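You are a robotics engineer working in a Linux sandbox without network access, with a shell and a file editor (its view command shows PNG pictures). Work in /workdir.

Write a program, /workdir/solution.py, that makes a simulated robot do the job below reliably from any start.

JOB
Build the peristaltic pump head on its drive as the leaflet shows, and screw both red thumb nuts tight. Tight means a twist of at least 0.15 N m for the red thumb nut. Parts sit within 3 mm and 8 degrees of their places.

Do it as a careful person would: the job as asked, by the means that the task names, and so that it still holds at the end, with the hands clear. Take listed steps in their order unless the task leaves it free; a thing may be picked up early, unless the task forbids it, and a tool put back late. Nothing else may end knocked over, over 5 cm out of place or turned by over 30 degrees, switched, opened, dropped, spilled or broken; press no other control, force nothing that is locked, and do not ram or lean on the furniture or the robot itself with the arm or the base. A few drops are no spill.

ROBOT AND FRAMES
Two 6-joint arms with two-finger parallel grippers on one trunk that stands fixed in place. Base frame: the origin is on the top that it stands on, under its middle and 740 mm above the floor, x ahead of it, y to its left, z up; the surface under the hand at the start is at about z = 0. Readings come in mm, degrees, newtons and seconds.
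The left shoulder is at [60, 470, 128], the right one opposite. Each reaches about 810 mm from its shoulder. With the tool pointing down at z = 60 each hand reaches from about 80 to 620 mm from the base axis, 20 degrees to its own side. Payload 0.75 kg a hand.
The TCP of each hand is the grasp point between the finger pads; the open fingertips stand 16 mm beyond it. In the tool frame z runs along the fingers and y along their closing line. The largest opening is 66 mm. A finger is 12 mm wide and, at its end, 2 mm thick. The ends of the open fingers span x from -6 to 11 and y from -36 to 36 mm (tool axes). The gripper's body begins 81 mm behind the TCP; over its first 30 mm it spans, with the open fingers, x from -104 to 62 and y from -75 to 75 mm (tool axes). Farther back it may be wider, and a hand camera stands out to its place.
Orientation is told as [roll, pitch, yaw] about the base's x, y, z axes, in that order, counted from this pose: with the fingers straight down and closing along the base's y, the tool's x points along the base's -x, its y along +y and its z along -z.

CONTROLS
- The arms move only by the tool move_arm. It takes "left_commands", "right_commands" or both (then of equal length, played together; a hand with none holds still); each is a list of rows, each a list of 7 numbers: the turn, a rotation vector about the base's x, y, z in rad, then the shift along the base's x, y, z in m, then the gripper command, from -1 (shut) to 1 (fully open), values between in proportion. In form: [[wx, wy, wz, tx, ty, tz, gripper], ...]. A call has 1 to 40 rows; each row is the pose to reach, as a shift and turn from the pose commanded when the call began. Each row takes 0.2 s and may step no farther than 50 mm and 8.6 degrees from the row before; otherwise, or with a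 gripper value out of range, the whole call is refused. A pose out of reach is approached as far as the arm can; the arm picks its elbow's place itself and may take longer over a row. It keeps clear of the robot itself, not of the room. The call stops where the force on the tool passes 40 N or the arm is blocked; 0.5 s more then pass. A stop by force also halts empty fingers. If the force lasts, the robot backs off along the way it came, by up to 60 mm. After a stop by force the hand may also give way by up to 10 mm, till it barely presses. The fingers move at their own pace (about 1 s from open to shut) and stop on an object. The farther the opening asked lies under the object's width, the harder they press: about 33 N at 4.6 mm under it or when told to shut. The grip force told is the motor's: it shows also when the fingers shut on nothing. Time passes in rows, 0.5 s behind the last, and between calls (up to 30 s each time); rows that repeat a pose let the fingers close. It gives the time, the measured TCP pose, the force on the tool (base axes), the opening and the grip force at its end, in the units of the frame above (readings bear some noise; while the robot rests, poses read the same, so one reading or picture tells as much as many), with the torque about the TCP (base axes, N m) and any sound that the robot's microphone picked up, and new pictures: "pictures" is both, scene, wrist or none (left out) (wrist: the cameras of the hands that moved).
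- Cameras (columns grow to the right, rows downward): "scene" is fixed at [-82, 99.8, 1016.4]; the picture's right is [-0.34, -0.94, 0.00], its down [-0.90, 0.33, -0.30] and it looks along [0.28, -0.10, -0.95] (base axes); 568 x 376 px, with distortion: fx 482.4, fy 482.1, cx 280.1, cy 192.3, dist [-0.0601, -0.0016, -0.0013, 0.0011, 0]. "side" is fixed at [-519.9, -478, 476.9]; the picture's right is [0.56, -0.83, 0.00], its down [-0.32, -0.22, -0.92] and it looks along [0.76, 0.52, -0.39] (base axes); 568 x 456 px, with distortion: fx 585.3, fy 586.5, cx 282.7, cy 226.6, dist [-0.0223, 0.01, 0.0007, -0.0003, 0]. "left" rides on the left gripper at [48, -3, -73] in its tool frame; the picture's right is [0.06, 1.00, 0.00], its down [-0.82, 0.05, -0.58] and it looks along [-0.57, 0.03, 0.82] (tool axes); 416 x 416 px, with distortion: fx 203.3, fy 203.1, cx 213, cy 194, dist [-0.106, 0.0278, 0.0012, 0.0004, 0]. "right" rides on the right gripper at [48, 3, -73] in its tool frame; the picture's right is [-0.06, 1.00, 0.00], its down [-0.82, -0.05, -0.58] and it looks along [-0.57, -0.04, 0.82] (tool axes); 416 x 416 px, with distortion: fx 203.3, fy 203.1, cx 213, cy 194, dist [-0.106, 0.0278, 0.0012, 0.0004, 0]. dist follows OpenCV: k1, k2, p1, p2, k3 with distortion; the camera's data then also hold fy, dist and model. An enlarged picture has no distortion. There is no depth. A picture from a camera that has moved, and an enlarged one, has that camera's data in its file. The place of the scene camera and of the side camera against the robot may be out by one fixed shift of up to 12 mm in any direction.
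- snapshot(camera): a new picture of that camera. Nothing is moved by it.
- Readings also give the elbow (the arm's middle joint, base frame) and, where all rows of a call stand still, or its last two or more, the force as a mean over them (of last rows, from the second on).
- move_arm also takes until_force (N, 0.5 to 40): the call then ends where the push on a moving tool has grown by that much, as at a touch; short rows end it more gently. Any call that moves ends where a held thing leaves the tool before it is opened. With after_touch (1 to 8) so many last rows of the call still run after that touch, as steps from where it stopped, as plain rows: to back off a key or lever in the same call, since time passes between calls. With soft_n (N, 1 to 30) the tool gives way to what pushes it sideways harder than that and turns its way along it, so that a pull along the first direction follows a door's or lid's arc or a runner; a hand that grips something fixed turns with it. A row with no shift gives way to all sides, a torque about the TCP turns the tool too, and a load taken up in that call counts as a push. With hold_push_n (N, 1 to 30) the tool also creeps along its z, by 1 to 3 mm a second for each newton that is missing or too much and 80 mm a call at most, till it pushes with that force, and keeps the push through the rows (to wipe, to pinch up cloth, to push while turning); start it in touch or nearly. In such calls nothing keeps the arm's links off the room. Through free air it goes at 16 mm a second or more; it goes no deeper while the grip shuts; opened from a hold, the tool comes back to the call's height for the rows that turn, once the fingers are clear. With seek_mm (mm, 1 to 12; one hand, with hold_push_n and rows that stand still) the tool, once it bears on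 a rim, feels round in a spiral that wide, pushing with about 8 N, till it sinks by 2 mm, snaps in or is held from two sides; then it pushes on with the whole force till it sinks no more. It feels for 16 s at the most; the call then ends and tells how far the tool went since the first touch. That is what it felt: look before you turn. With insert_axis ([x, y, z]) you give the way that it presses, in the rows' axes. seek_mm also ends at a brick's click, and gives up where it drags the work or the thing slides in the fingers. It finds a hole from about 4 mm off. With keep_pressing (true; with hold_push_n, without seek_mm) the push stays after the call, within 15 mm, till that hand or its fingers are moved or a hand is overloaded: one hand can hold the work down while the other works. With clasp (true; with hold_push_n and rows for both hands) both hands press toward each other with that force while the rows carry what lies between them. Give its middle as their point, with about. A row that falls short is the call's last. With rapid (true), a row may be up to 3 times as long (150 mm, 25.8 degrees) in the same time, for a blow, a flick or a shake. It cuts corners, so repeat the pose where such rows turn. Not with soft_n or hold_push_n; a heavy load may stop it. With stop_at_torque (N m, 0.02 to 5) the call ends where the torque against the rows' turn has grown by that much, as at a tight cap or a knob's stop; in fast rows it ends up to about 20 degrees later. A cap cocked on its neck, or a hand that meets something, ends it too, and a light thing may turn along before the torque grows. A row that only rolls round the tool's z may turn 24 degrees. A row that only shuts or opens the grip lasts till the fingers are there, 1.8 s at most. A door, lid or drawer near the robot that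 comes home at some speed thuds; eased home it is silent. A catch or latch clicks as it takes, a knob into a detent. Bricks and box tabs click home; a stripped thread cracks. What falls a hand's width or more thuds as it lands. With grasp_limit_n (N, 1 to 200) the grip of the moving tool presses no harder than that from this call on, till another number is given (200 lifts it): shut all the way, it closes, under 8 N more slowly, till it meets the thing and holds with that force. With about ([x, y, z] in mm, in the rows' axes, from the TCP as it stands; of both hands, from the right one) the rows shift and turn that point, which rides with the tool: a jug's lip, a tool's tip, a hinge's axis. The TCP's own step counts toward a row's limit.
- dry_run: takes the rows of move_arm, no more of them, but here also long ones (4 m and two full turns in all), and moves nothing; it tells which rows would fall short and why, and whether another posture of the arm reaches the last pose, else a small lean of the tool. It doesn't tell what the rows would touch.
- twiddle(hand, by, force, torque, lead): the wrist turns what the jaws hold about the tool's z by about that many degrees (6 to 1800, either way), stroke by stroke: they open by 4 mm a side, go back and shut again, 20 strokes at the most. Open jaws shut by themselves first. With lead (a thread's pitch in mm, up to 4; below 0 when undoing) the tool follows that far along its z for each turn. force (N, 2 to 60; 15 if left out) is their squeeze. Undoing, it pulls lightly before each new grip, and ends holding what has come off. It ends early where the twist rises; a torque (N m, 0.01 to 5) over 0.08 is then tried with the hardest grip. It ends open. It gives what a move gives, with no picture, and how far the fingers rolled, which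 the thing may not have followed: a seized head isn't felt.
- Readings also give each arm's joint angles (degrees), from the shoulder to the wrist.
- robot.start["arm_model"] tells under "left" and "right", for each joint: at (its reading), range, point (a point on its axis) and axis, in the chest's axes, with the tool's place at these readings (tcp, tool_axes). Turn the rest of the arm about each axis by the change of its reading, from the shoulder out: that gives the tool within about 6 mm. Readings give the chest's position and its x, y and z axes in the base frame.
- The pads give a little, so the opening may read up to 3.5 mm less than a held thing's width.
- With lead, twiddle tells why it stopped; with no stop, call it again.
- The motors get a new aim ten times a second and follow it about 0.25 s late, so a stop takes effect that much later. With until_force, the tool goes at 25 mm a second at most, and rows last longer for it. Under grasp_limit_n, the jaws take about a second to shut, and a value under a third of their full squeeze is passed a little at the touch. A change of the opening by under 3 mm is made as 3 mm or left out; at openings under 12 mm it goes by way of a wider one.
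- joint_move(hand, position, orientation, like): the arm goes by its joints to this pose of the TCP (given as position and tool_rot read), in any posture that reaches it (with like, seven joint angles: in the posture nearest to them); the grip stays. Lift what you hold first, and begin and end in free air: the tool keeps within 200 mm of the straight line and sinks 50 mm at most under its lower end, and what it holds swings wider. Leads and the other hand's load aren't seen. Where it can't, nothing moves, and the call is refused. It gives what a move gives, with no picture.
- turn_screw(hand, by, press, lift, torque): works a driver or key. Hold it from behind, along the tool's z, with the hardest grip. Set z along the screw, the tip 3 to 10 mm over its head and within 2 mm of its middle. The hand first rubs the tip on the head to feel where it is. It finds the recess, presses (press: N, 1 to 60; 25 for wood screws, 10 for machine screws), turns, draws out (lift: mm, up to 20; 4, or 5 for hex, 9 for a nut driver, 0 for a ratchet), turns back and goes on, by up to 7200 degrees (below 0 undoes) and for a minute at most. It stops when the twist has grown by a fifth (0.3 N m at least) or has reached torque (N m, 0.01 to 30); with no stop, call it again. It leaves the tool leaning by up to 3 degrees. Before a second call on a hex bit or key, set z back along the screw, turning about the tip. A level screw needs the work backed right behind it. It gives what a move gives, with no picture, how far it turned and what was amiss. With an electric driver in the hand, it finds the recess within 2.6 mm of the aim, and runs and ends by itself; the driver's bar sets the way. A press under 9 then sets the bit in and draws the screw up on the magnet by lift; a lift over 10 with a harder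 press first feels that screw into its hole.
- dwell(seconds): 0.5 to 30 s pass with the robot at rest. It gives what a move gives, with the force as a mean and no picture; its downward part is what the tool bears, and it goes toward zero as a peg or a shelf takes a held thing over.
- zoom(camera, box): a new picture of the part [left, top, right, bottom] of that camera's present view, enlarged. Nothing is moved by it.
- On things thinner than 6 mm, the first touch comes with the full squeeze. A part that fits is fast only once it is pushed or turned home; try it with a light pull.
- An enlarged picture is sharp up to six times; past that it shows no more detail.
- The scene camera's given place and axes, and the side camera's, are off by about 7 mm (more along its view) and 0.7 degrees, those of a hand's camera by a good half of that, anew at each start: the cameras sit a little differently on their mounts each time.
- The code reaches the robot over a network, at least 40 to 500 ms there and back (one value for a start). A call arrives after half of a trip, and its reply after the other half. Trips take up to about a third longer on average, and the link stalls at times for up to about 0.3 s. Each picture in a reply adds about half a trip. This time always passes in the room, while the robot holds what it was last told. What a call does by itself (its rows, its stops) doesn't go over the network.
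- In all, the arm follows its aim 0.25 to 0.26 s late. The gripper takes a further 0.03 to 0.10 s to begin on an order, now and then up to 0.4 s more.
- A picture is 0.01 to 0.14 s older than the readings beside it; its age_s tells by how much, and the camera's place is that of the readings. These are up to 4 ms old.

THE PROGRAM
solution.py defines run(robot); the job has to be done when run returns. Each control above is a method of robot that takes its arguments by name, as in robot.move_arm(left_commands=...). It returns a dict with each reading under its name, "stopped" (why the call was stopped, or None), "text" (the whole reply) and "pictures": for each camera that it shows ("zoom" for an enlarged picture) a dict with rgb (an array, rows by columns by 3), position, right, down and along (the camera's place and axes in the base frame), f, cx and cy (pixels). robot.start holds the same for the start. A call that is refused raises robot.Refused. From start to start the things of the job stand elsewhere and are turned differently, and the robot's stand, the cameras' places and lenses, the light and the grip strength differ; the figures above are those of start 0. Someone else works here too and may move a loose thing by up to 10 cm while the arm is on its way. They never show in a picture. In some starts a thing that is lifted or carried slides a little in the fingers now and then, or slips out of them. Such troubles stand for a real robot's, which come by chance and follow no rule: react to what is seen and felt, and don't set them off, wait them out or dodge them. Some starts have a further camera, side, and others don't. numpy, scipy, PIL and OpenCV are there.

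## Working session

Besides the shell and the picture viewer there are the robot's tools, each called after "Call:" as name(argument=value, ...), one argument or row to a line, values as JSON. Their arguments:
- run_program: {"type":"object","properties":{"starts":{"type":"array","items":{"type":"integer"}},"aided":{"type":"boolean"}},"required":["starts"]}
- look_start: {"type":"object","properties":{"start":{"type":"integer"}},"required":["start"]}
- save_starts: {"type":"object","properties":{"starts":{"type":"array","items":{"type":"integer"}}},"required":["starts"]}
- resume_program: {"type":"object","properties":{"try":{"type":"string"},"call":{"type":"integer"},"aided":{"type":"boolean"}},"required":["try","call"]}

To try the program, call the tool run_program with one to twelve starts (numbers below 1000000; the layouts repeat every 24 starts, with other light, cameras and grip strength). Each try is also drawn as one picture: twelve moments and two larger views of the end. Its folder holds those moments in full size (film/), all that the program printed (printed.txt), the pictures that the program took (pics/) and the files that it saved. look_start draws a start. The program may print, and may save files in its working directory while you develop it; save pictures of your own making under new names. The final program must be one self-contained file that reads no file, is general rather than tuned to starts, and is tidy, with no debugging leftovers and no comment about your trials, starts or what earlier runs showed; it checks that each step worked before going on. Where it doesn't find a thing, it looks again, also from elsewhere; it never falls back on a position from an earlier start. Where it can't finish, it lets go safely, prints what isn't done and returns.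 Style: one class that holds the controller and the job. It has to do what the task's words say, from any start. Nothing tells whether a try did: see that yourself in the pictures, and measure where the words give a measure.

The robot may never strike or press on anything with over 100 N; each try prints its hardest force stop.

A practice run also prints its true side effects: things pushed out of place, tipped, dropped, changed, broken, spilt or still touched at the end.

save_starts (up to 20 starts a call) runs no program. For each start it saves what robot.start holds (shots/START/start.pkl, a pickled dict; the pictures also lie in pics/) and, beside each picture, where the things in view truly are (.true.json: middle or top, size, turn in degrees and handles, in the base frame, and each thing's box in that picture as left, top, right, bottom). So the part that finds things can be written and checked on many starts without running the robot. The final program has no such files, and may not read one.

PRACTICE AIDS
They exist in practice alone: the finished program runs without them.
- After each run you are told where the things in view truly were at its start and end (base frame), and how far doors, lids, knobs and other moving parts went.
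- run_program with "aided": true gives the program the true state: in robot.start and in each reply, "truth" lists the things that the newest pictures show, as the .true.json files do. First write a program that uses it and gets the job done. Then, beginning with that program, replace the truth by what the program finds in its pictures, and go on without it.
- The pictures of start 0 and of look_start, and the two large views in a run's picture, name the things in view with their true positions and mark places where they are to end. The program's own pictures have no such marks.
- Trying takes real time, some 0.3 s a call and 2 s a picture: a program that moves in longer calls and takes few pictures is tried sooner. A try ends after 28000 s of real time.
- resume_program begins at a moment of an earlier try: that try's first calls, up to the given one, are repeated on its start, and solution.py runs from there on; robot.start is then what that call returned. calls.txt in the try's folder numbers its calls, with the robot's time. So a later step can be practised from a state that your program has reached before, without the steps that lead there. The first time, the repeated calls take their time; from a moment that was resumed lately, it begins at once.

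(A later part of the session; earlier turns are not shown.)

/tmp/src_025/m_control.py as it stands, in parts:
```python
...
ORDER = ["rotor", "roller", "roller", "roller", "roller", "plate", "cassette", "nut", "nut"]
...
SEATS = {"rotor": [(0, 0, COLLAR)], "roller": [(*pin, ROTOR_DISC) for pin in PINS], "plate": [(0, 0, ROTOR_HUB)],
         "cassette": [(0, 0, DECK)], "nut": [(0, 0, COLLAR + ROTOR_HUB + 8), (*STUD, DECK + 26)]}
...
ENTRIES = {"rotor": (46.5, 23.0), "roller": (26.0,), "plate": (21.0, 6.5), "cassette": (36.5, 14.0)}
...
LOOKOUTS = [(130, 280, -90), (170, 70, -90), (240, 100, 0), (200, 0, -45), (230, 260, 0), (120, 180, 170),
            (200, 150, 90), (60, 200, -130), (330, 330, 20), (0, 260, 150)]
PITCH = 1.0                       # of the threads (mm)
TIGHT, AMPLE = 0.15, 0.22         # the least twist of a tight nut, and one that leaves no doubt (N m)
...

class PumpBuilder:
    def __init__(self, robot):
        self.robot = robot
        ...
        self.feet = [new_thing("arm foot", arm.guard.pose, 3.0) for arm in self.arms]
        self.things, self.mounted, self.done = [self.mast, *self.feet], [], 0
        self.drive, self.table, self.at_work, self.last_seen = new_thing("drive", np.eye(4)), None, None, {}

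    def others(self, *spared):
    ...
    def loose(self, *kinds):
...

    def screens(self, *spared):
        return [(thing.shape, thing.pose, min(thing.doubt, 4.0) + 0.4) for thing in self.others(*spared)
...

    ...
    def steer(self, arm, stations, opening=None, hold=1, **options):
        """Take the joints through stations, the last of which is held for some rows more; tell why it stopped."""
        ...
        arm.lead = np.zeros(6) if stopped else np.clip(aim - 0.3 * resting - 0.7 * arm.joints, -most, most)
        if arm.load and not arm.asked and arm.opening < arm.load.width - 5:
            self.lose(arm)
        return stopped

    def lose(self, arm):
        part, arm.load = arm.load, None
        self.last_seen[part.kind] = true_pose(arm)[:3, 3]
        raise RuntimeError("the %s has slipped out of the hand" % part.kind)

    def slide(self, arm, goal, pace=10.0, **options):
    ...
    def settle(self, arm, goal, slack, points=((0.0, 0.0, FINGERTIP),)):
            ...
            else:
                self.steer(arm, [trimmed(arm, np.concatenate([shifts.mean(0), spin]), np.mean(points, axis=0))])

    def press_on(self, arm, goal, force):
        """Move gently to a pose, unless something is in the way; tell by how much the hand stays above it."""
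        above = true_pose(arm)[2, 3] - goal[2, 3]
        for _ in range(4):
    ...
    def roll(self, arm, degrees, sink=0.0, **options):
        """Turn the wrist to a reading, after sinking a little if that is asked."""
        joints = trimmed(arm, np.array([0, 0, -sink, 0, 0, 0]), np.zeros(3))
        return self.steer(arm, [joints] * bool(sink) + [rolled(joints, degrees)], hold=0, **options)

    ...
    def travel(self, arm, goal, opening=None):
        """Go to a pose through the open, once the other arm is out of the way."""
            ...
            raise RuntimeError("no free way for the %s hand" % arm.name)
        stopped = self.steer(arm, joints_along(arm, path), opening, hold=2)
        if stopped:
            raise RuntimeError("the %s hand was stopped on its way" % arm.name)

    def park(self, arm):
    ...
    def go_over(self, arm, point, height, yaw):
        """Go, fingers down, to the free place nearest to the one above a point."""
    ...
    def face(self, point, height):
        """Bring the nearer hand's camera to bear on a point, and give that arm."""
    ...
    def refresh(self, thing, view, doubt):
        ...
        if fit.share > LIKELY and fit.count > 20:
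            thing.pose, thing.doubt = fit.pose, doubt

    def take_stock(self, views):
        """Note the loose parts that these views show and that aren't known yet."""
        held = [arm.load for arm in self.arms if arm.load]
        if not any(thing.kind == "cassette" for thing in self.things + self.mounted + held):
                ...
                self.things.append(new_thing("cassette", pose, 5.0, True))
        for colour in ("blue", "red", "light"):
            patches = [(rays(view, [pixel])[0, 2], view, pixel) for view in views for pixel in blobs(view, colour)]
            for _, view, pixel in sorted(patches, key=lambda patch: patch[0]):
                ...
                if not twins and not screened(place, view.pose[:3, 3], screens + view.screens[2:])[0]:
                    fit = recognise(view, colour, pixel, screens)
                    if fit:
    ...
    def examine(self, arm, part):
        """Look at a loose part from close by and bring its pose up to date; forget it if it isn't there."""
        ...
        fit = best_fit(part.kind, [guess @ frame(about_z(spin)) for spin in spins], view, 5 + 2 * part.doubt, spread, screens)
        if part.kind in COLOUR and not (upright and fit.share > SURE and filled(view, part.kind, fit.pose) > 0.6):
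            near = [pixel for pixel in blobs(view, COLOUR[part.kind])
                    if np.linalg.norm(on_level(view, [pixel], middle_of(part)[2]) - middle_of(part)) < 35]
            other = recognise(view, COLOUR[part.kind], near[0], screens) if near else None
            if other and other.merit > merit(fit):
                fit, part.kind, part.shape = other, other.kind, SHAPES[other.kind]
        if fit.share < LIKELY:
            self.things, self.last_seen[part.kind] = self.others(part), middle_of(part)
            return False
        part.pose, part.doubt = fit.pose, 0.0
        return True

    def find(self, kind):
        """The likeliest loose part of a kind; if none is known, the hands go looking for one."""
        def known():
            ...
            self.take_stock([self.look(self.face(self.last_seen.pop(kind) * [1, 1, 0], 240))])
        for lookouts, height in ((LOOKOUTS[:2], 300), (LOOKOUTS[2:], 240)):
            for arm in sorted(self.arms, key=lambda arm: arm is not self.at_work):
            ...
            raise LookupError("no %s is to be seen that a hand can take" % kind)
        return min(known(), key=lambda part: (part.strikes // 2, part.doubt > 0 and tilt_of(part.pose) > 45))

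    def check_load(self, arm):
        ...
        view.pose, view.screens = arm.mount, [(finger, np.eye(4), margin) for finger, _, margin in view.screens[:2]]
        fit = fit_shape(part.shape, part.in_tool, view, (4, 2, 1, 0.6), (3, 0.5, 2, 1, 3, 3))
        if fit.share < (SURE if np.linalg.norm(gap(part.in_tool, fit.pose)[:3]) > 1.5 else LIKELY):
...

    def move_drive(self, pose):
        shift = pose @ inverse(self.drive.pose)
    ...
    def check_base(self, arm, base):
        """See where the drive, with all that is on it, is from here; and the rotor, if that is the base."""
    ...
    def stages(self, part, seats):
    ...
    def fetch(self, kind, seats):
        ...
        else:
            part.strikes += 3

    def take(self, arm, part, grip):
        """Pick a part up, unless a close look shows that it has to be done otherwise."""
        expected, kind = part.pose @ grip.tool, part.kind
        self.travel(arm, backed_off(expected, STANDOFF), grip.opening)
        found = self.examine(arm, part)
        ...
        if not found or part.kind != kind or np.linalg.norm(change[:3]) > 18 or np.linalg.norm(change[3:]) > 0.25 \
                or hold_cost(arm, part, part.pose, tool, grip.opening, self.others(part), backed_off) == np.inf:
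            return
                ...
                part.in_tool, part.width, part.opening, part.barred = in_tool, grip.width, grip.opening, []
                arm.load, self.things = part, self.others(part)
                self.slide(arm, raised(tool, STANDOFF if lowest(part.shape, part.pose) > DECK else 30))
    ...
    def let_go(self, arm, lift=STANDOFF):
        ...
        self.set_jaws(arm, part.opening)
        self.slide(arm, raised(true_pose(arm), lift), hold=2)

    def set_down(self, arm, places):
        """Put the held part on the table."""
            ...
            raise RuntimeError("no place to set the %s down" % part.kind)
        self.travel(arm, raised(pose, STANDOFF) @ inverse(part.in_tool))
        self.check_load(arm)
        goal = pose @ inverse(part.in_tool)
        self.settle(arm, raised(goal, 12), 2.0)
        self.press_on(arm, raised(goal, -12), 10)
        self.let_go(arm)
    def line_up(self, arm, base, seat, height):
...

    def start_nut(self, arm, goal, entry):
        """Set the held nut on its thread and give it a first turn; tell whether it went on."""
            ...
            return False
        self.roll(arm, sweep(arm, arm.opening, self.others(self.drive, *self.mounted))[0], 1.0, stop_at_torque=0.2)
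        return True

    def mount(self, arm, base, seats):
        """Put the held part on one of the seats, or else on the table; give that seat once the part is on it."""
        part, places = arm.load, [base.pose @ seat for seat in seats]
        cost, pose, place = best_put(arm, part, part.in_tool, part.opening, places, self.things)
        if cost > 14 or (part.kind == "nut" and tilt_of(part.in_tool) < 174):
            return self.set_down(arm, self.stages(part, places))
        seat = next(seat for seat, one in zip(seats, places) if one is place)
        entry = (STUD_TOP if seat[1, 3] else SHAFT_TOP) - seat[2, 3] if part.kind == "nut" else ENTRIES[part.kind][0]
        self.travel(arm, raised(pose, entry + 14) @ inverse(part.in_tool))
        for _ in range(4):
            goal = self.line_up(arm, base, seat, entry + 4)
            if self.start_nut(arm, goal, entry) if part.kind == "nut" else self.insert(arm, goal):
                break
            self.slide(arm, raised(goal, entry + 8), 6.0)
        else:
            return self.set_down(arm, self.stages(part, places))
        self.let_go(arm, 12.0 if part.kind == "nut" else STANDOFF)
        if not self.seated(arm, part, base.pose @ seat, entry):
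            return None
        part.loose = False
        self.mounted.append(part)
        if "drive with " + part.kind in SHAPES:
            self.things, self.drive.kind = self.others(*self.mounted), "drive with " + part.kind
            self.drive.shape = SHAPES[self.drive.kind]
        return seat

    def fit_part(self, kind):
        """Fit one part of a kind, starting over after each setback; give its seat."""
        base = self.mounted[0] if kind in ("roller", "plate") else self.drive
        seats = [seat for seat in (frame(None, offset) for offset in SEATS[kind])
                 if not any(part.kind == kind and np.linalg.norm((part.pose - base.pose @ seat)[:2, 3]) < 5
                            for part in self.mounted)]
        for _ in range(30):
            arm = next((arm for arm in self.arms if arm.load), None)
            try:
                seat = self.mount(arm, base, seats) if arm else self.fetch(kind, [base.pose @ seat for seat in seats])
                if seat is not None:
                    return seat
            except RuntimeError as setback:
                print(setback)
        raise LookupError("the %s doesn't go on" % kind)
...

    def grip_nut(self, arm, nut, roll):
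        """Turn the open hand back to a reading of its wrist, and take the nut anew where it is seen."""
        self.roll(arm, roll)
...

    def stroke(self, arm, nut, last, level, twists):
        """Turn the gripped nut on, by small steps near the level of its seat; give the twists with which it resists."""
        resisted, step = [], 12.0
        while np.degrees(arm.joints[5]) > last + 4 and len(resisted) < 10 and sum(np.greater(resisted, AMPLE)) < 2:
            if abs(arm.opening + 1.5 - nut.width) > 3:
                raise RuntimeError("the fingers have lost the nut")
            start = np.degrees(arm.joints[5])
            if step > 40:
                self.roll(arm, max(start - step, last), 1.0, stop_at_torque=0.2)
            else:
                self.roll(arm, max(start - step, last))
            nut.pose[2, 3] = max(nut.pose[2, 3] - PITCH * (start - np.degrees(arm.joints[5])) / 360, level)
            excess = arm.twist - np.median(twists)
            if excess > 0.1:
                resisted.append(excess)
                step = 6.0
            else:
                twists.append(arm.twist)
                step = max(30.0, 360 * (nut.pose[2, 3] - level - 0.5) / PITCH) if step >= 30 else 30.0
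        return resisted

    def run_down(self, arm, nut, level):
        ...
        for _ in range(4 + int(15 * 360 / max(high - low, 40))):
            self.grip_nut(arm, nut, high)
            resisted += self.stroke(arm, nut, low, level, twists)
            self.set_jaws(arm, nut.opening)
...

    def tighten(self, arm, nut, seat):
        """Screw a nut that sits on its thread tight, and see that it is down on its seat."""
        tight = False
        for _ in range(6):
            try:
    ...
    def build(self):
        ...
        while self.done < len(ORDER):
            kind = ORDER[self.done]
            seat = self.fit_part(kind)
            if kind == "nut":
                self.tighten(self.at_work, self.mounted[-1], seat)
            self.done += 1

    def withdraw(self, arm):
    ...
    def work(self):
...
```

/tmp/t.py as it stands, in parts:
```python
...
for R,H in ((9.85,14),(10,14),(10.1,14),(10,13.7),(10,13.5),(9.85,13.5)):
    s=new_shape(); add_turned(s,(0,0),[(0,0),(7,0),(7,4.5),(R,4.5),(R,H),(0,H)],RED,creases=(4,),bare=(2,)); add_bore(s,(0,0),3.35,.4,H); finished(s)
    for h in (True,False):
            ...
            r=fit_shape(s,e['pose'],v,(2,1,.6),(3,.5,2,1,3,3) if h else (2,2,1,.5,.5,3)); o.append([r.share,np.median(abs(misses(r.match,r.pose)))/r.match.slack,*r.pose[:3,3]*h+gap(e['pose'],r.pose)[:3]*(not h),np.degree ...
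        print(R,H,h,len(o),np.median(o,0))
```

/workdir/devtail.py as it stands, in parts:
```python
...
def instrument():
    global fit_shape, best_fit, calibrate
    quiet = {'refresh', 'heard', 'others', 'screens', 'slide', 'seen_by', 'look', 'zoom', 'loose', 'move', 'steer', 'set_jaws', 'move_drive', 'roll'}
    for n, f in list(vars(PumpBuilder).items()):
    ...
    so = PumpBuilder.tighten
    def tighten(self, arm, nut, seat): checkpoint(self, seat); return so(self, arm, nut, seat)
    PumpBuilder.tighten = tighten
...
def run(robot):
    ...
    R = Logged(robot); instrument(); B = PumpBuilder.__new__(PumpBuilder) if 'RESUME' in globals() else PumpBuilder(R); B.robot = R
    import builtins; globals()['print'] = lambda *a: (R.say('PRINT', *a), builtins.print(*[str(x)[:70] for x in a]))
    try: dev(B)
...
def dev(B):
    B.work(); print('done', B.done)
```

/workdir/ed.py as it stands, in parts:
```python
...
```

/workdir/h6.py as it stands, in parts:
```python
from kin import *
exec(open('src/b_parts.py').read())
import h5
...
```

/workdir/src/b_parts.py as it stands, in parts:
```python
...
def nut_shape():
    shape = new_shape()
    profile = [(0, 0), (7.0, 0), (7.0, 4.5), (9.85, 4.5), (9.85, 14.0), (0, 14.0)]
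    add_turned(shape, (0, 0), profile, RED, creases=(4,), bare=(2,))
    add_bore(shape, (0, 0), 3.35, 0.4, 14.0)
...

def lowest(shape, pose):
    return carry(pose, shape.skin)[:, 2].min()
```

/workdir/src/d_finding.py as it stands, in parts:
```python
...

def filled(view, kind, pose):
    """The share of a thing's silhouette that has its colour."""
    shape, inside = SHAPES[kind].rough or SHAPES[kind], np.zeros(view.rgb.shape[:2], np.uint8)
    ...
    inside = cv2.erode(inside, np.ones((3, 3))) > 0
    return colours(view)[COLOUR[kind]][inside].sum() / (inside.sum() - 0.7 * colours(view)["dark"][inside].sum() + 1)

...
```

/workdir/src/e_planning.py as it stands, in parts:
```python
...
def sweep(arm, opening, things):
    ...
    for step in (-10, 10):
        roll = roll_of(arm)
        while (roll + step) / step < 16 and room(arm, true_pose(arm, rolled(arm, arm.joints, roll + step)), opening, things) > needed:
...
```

```bash
cd /workdir && export OMP_NUM_THREADS=1 && sed -i 's/^for R,H in .*/H=14\nfor R,N in ((9.85,5),(9.9,5),(10,5),(9.9,5.3)):/; s/(7,4.5),(R,4.5)/(7,N),(R,N)/; s/print(R,H/print(R,N/' /tmp/t.py && python3 /tmp/t.py
```

```text
9.85 5 True 24 [ 0.88  0.33  0.93 -0.01 18.89 -2.56]
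9.85 5 False 25 [ 0.82  0.5  -0.03 -0.24  0.27 -0.91]
9.9 5 True 24 [ 0.87  0.35  0.82 -0.01 19.14 -2.66]
9.9 5 False 25 [ 0.81  0.47 -0.01 -0.14  0.09 -0.89]
10 5 True 24 [ 0.87  0.38  0.58 -0.03 19.59 -2.93]
10 5 False 25 [ 0.8   0.41 -0.01  0.06 -0.32 -0.86]
9.9 5.3 True 24 [ 0.86  0.38  1.09  0.   18.68 -3.22]
9.9 5.3 False 25 [ 0.82  0.42 -0.02 -0.22  0.18 -0.9 ]
```

```bash
cd /workdir && export OMP_NUM_THREADS=1 && sed -i 's/^for R,N in .*/N=4.5\nfor R,c in ((9.85,.3),(10,.3),(10,.45),(10.1,.5)):/; s/(R,H),(0,H)\],RED,creases=(4,)/(R,H-c),(R-c,H),(0,H)],RED,creases=(5,)/; s/print(R,N/print(R,c/' /tmp/t.py && python3 /tmp/t.py
```

```text
9.85 0.3 True 24 [ 0.94  0.21  0.4  -0.02 18.9  -0.  ]
9.85 0.3 False 25 [ 0.87  0.41 -0.   -0.02  0.18 -0.94]
10 0.3 True 24 [ 0.96  0.26  0.02 -0.05 19.67 -0.53]
10 0.3 False 25 [ 0.81  0.4   0.01  0.18 -0.38 -0.92]
10 0.45 True 24 [ 0.94  0.22  0.17 -0.01 19.17  0.27]
10 0.45 False 25 [ 0.87  0.33  0.02  0.21 -0.22 -0.89]
10.1 0.5 True 24 [ 0.93  0.25  0.01 -0.05 19.49  0.16]
10.1 0.5 False 25 [ 0.85  0.32  0.02  0.42 -0.68 -0.86]
```

```bash
cd /workdir && export OMP_NUM_THREADS=1 && python3 - <<'E'
from ed import *
sub('src/b_parts.py',
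('''(9.85, 4.5), (9.85, 14.0), (0, 14.0)]
    add_turned(shape, (0, 0), profile, RED, creases=(4,), bare=(2,))''','''(9.9, 4.5), (9.9, 13.65), (9.55, 14.0), (0, 14.0)]
    add_turned(shape, (0, 0), profile, RED, creases=(5,), bare=(2,))'''),
('''def lowest(shape, pose):''','''def upended(shape, pose):
    return pose @ frame(turn([np.pi, 0.0, 0.0]), 2 * shape.middle[2] * UP)


def likewise(part, pose):
    """Of the poses in which a part looks the same, one with its former top on top, and level if it lies on its side."""
    if part.kind in ("roller", "plate") and pose[:3, 2] @ (part.pose[:3, 2] + UP) < 0:
        pose = upended(part.shape, pose)
    if part.kind in ("roller", "nut") and 45 < tilt_of(pose) < 135:
        pose = pose @ frame(about_z(np.degrees(np.arctan2(pose[2, 1], pose[2, 0]))))
    return pose


def lowest(shape, pose):'''))
sub('src/d_finding.py',
('''def filled(view, kind, pose):
    """The share of a thing's silhouette that has its colour."""''','''def filled(view, kind, pose, colour=None):
    """The share of a thing's silhouette that has its own colour, or the one given."""'''),
('''    return colours(view)[COLOUR[kind]][inside].sum() / (inside.sum() - 0.7 * colours(view)["dark"][inside].sum() + 1)''',
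'''    masks = colours(view)
    return masks[colour or COLOUR[kind]][inside].sum() / (inside.sum() - 0.7 * masks["dark"][inside].sum() + 1)'''))
M='src/m_control.py'
sub(M,
('''class PumpBuilder:
''','''def entry_of(kind, seat):
    """The height above its seat at which a part first meets what it goes on."""
    return (STUD_TOP if seat[1, 3] else SHAFT_TOP) - seat[2, 3] if kind == "nut" else ENTRIES[kind][0]


class PumpBuilder:
'''),
('''        self.things, self.mounted, self.done = [self.mast, *self.feet], [], 0
        self.drive, self.table, self.at_work, self.last_seen = new_thing("drive", np.eye(4)), None, None, {}
''','''        self.drive = new_thing("drive", np.eye(4))
        self.things, self.mounted, self.last_seen = [self.mast, *self.feet], [], {}
        self.table = None           # a map of where the table is bare
        self.at_work = None         # the arm that isn't parked
        self.released = None        # a part that has left the hand and hasn't been looked for since
        self.done, self.bumps = 0, 0
'''),
('''    def screens(self, *spared):''','''    def wanted(self, colour):
        return [kind for kind in COLOUR if COLOUR[kind] == colour and kind in ORDER[self.done:]]

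    def forget(self, part):
        self.things, self.last_seen[part.kind] = self.others(part), middle_of(part)

    def screens(self, *spared):'''),
('''        if arm.load and not arm.asked and arm.opening < arm.load.width - 5:
            self.lose(arm)
        return stopped

    def lose(self, arm):
        part, arm.load = arm.load, None
        self.last_seen[part.kind] = true_pose(arm)[:3, 3]
        raise RuntimeError("the %s has slipped out of the hand" % part.kind)
''','''        if arm.load and not arm.asked and arm.opening < arm.load.width - 5:
            self.released = self.let_go(arm, 10.0)
            raise RuntimeError("the %s has slipped out of the hand" % self.released.kind)
        return stopped
'''),
('''np.mean(points, axis=0))])

''','''np.mean(points, axis=0))])
            if arm.force[2] > 16 and true_pose(arm)[2, 3] > goal[2, 3] + 1:
                break

'''),
('''[rolled(joints, degrees)]''','''[rolled(arm, joints, degrees)]'''),
('"""Turn the wrist to a reading, after','"""Turn the wrist to a roll, after'),
('''        stopped = self.steer(arm, joints_along(arm, path), opening, hold=2)
        if stopped:
            raise RuntimeError("the %s hand was stopped on its way" % arm.name)
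''','''        if self.steer(arm, joints_along(arm, path), opening, hold=2):
            self.bumps += 1
            raise (RuntimeError if self.bumps < 4 else LookupError)("the %s hand was stopped on its way" % arm.name)

    def approach(self, arm, part, tool, stop, opening=None):
        """Travel to a stop short of a pose at which to take or put a part; bar that pose if the hand doesn't get there."""
        part.barred.append(tool)
        self.travel(arm, stop, opening)
        part.barred.pop()
'''),
('''            thing.pose, thing.doubt = fit.pose, doubt

''','''            thing.pose, thing.doubt = fit.pose, doubt
        elif thing.kind in COLOUR and filled(view, thing.kind, thing.pose, "table") > 0.75:
            self.forget(thing)

'''),
('''        for colour in ("blue", "red", "light"):
''','''        for colour in filter(self.wanted, ("blue", "red", "light")):
'''),
('fit = recognise(view, colour, pixel, screens)','fit = recognise(view, self.wanted(colour), pixel, screens)'),
('''        if part.kind in COLOUR and not (upright and fit.share > SURE and filled(view, part.kind, fit.pose) > 0.6):
''','''        kinds = self.wanted(COLOUR.get(part.kind))
        if kinds and not (upright and fit.share > (SURE if len(kinds) == 1 else 0.88) and filled(view, part.kind, fit.pose) > 0.6):
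'''),
('other = recognise(view, COLOUR[part.kind], near[0], screens)','other = recognise(view, kinds, near[0], screens)'),
('''            self.things, self.last_seen[part.kind] = self.others(part), middle_of(part)
            return False
        part.pose, part.doubt = fit.pose, 0.0
        return True
''','''            self.forget(part)
            return False
        part.pose, part.doubt = likewise(part, fit.pose), 0.0
        return True
'''),
('''        for lookouts, height in ((LOOKOUTS[:2]''','''        for part in self.loose(*self.wanted(COLOUR.get(kind))):
            if not known() and part.doubt:
                self.examine(self.face(middle_of(part), 90), part)
        for lookouts, height in ((LOOKOUTS[:2]'''),
('key=lambda part: (part.strikes // 2, part.doubt > 0 and tilt_of(part.pose) > 45))','key=lambda part: (part.strikes // 2, part.pose[2, 3] < DECK / 2, tilt_of(part.pose) > 45))'),
('''        else:
            part.strikes += 3
''','''        else:
            part.strikes += 3
            if kind == "roller" and tilt_of(part.pose) > 45:
                part.pose = upended(part.shape, part.pose)
'''),
('self.travel(arm, backed_off(expected, STANDOFF), grip.opening)','self.approach(arm, part, expected, backed_off(expected, STANDOFF), grip.opening)'),
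('self.others(part), backed_off) == np.inf','self.others(part)) == np.inf'),
('arm.load, self.things = part, self.others(part)','arm.load, part.arm, self.things = part, arm, self.others(part)'),
('''        self.slide(arm, raised(true_pose(arm), lift), hold=2)
''','''        self.slide(arm, raised(true_pose(arm), lift), hold=2)
        return part
'''),
('''        self.travel(arm, raised(pose, STANDOFF) @ inverse(part.in_tool))
''','''        goal = pose @ inverse(part.in_tool)
        self.approach(arm, part, goal, raised(goal, STANDOFF))
'''),
('*self.mounted))[0], 1.0, stop_at_torque=0.2)','*self.mounted))[1], 1.0, stop_at_torque=0.2)'),
)
between(M,'        fit = fit_shape(part.shape, part.in_tool, view, (4, 2, 1, 0.6)','    def move_drive','''        fit = fit_held(part, view)
        if fit.share > LIKELY:
            part.in_tool = fit.pose

''')
between(M,'        if fit.share < LIKELY:\n            if part.loose:','    def start_nut','''        if fit.share < LIKELY:
            return False
        part.pose, part.doubt = fit.pose, 0.0
        miss = gap(seat, fit.pose)
        aside, above, tipped = (3.5, entry + 2.0, 0.15) if part.kind == "nut" and entry else (2.0, 2.0, 0.06)
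        return np.linalg.norm(miss[:2]) < aside and miss[2] < above and np.linalg.norm(miss[3:5]) < tipped

''')
between(M,'    def mount(','    def grip_nut','''    def mount(self, arm, base, seats):
        """Put the held part on one of the seats, or else on the table."""
        part, places = arm.load, [base.pose @ seat for seat in seats]
        cost, pose, place = best_put(arm, part, part.in_tool, part.opening, places, self.things)
        if cost < 14 and (part.kind != "nut" or tilt_of(part.in_tool) > 174):
            seat = next(seat for seat, one in zip(seats, places) if one is place)
            goal, entry = pose @ inverse(part.in_tool), entry_of(part.kind, seat)
            self.approach(arm, part, goal, raised(goal, entry + 14))
            for _ in range(4):
                goal = self.line_up(arm, base, seat, entry + 4)
                if self.start_nut(arm, goal, entry) if part.kind == "nut" else self.insert(arm, goal):
                    self.released = self.let_go(arm, 12.0 if part.kind == "nut" else STANDOFF)
                    return
                self.slide(arm, raised(goal, entry + 8), 6.0)
        self.set_down(arm, self.stages(part, places))

    def inspect(self, arm, part, base, seats):
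        """Tell whether the part that has left the hand is on one of the seats, looking from elsewhere if need be."""
        def aside(seat):
            return np.linalg.norm((base.pose @ seat - part.pose)[:2, 3])

        part.seat = min(seats, key=aside)
        for attempt in range(3 if aside(part.seat) < 25 else 0):
            if attempt == 2:
                self.go_over(arm, part.pose[:3, 3], SHAFT_TOP + 60, heading_of(true_pose(arm)) + 60)
            if attempt:
                self.check_base(arm, base)
            if self.seated(arm, part, base.pose @ part.seat, entry_of(part.kind, part.seat)):
                return True
        if part.doubt:
            self.forget(part)
        return False

    def accept(self, part):
        """Count a part as a piece of the drive from now on."""
        part.loose = False
        self.mounted.append(part)
        if "drive with " + part.kind in SHAPES:
            self.things, self.drive.kind = self.others(*self.mounted), "drive with " + part.kind
            self.drive.shape = SHAPES[self.drive.kind]

    def fit_part(self, kind):
        """Fit one part of a kind, starting over after each setback."""
        base = self.mounted[0] if kind in ("roller", "plate") else self.drive
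        taken = [tuple(part.seat[:3, 3]) for part in self.mounted if part.kind == kind]
        seats = [frame(None, offset) for offset in SEATS[kind] if offset not in taken]
        for _ in range(40):
            try:
                if self.released:
                    part = self.released
                    on_seat, self.released = self.inspect(self.at_work, part, base, seats), None
                    if on_seat:
                        return self.accept(part)
                elif self.at_work and self.at_work.load:
                    self.mount(self.at_work, base, seats)
                else:
                    self.fetch(kind, [base.pose @ seat for seat in seats])
            except RuntimeError as setback:
                print(setback)
        raise LookupError("the %s doesn't go on" % kind)

    # -------- tightening the nuts

''')
between(M,'    def stroke(','        return resisted','''    def stroke(self, arm, nut, last, level, twists):
        """Turn the gripped nut on, by small steps near the level of its seat; give the twists with which it resists."""
        resisted, step = [], 12.0
        while roll_of(arm) < last - 4 and len(resisted) < 10 and sum(np.greater(resisted, AMPLE)) < 2:
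            if abs(arm.opening + 1.5 - nut.width) > 3:
                raise RuntimeError("the fingers have lost the nut")
            start = roll_of(arm)
            if step > 40:
                self.roll(arm, min(start + step, last), 1.0, stop_at_torque=0.2)
            else:
                self.roll(arm, min(start + step, last))
            nut.pose[2, 3] = max(nut.pose[2, 3] - PITCH * (roll_of(arm) - start) / 360, level)
            excess = arm.twist - np.median(twists)
            if excess > 0.1:
                resisted.append(excess)
                step = 6.0
            else:
                twists.append(arm.twist)
                step = max(30.0, 360 * (nut.pose[2, 3] - level - 0.5) / PITCH) if step >= 30 else 30.0
''')
sub(M,('''            self.grip_nut(arm, nut, high)
            resisted += self.stroke(arm, nut, low, level, twists)''','''            self.grip_nut(arm, nut, low)
            resisted += self.stroke(arm, nut, high, level, twists)'''),
('''    def tighten(self, arm, nut, seat):''','''    def tighten(self, nut):'''),
('''        tight = False
''','''        arm, seat, tight = nut.arm, nut.seat, False
'''),
('Turn the open hand back to a reading of its wrist,','Turn the open hand back to a roll of its wrist,'),
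('''            kind = ORDER[self.done]
            seat = self.fit_part(kind)
            if kind == "nut":
                self.tighten(self.at_work, self.mounted[-1], seat)
            self.done += 1
''','''            self.fit_part(ORDER[self.done])
            if ORDER[self.done] == "nut":
                self.tighten(self.mounted[-1])
            self.done += 1
            self.things = self.others(*self.loose(*set(ORDER) - set(ORDER[self.done:])))
'''))
sub('devtail.py',('def tighten(self, arm, nut, seat): checkpoint(self, seat); return so(self, arm, nut, seat)','def tighten(self, nut): checkpoint(self); return so(self, nut)'),
("'move_drive', 'roll'}","'move_drive', 'roll', 'wanted', 'approach'}"),
("np.degrees(arm.joints[5])","roll_of(arm)"),
("builtins.print(*[str(x)[:70] for x in a]))","R.lines.count('') < 6 and (R.lines.append(''), builtins.print(*[str(x)[:70] for x in a])))"),
("B.work(); print('done', B.done)","B.work(); import builtins; builtins.print('done', B.done)"))
E
./build.sh devtail.py && python3 -c "
import ast;ast.parse(open('solution.py').read())" && python3 -m pyflakes solution.py 2>/dev/null | head; grep -n "def face" -A8 src/m_control.py | head -3
```

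```text
1922 solution.py
150:    def face(self, point, height):
151-        """Bring the nearer hand's camera to bear on a point, and give that arm."""
152-        arm = min(self.arms, key=lambda arm: np.linalg.norm(arm.shoulder - point))
```

```bash
cd /workdir && wc -l src/*.py devtail.py && cat build.sh
```

```text
   14 src/0_head.py
  373 src/a_vision.py
  176 src/b_parts.py
  270 src/c_arms.py
  174 src/d_finding.py
  174 src/e_planning.py
  643 src/m_control.py
   98 devtail.py
 1922 total
#!/bin/bash
# usage: build.sh [tail files]
cd /workdir; cat src/*.py "$@" > solution.py; python3 -m py_compile solution.py && wc -l solution.py
```

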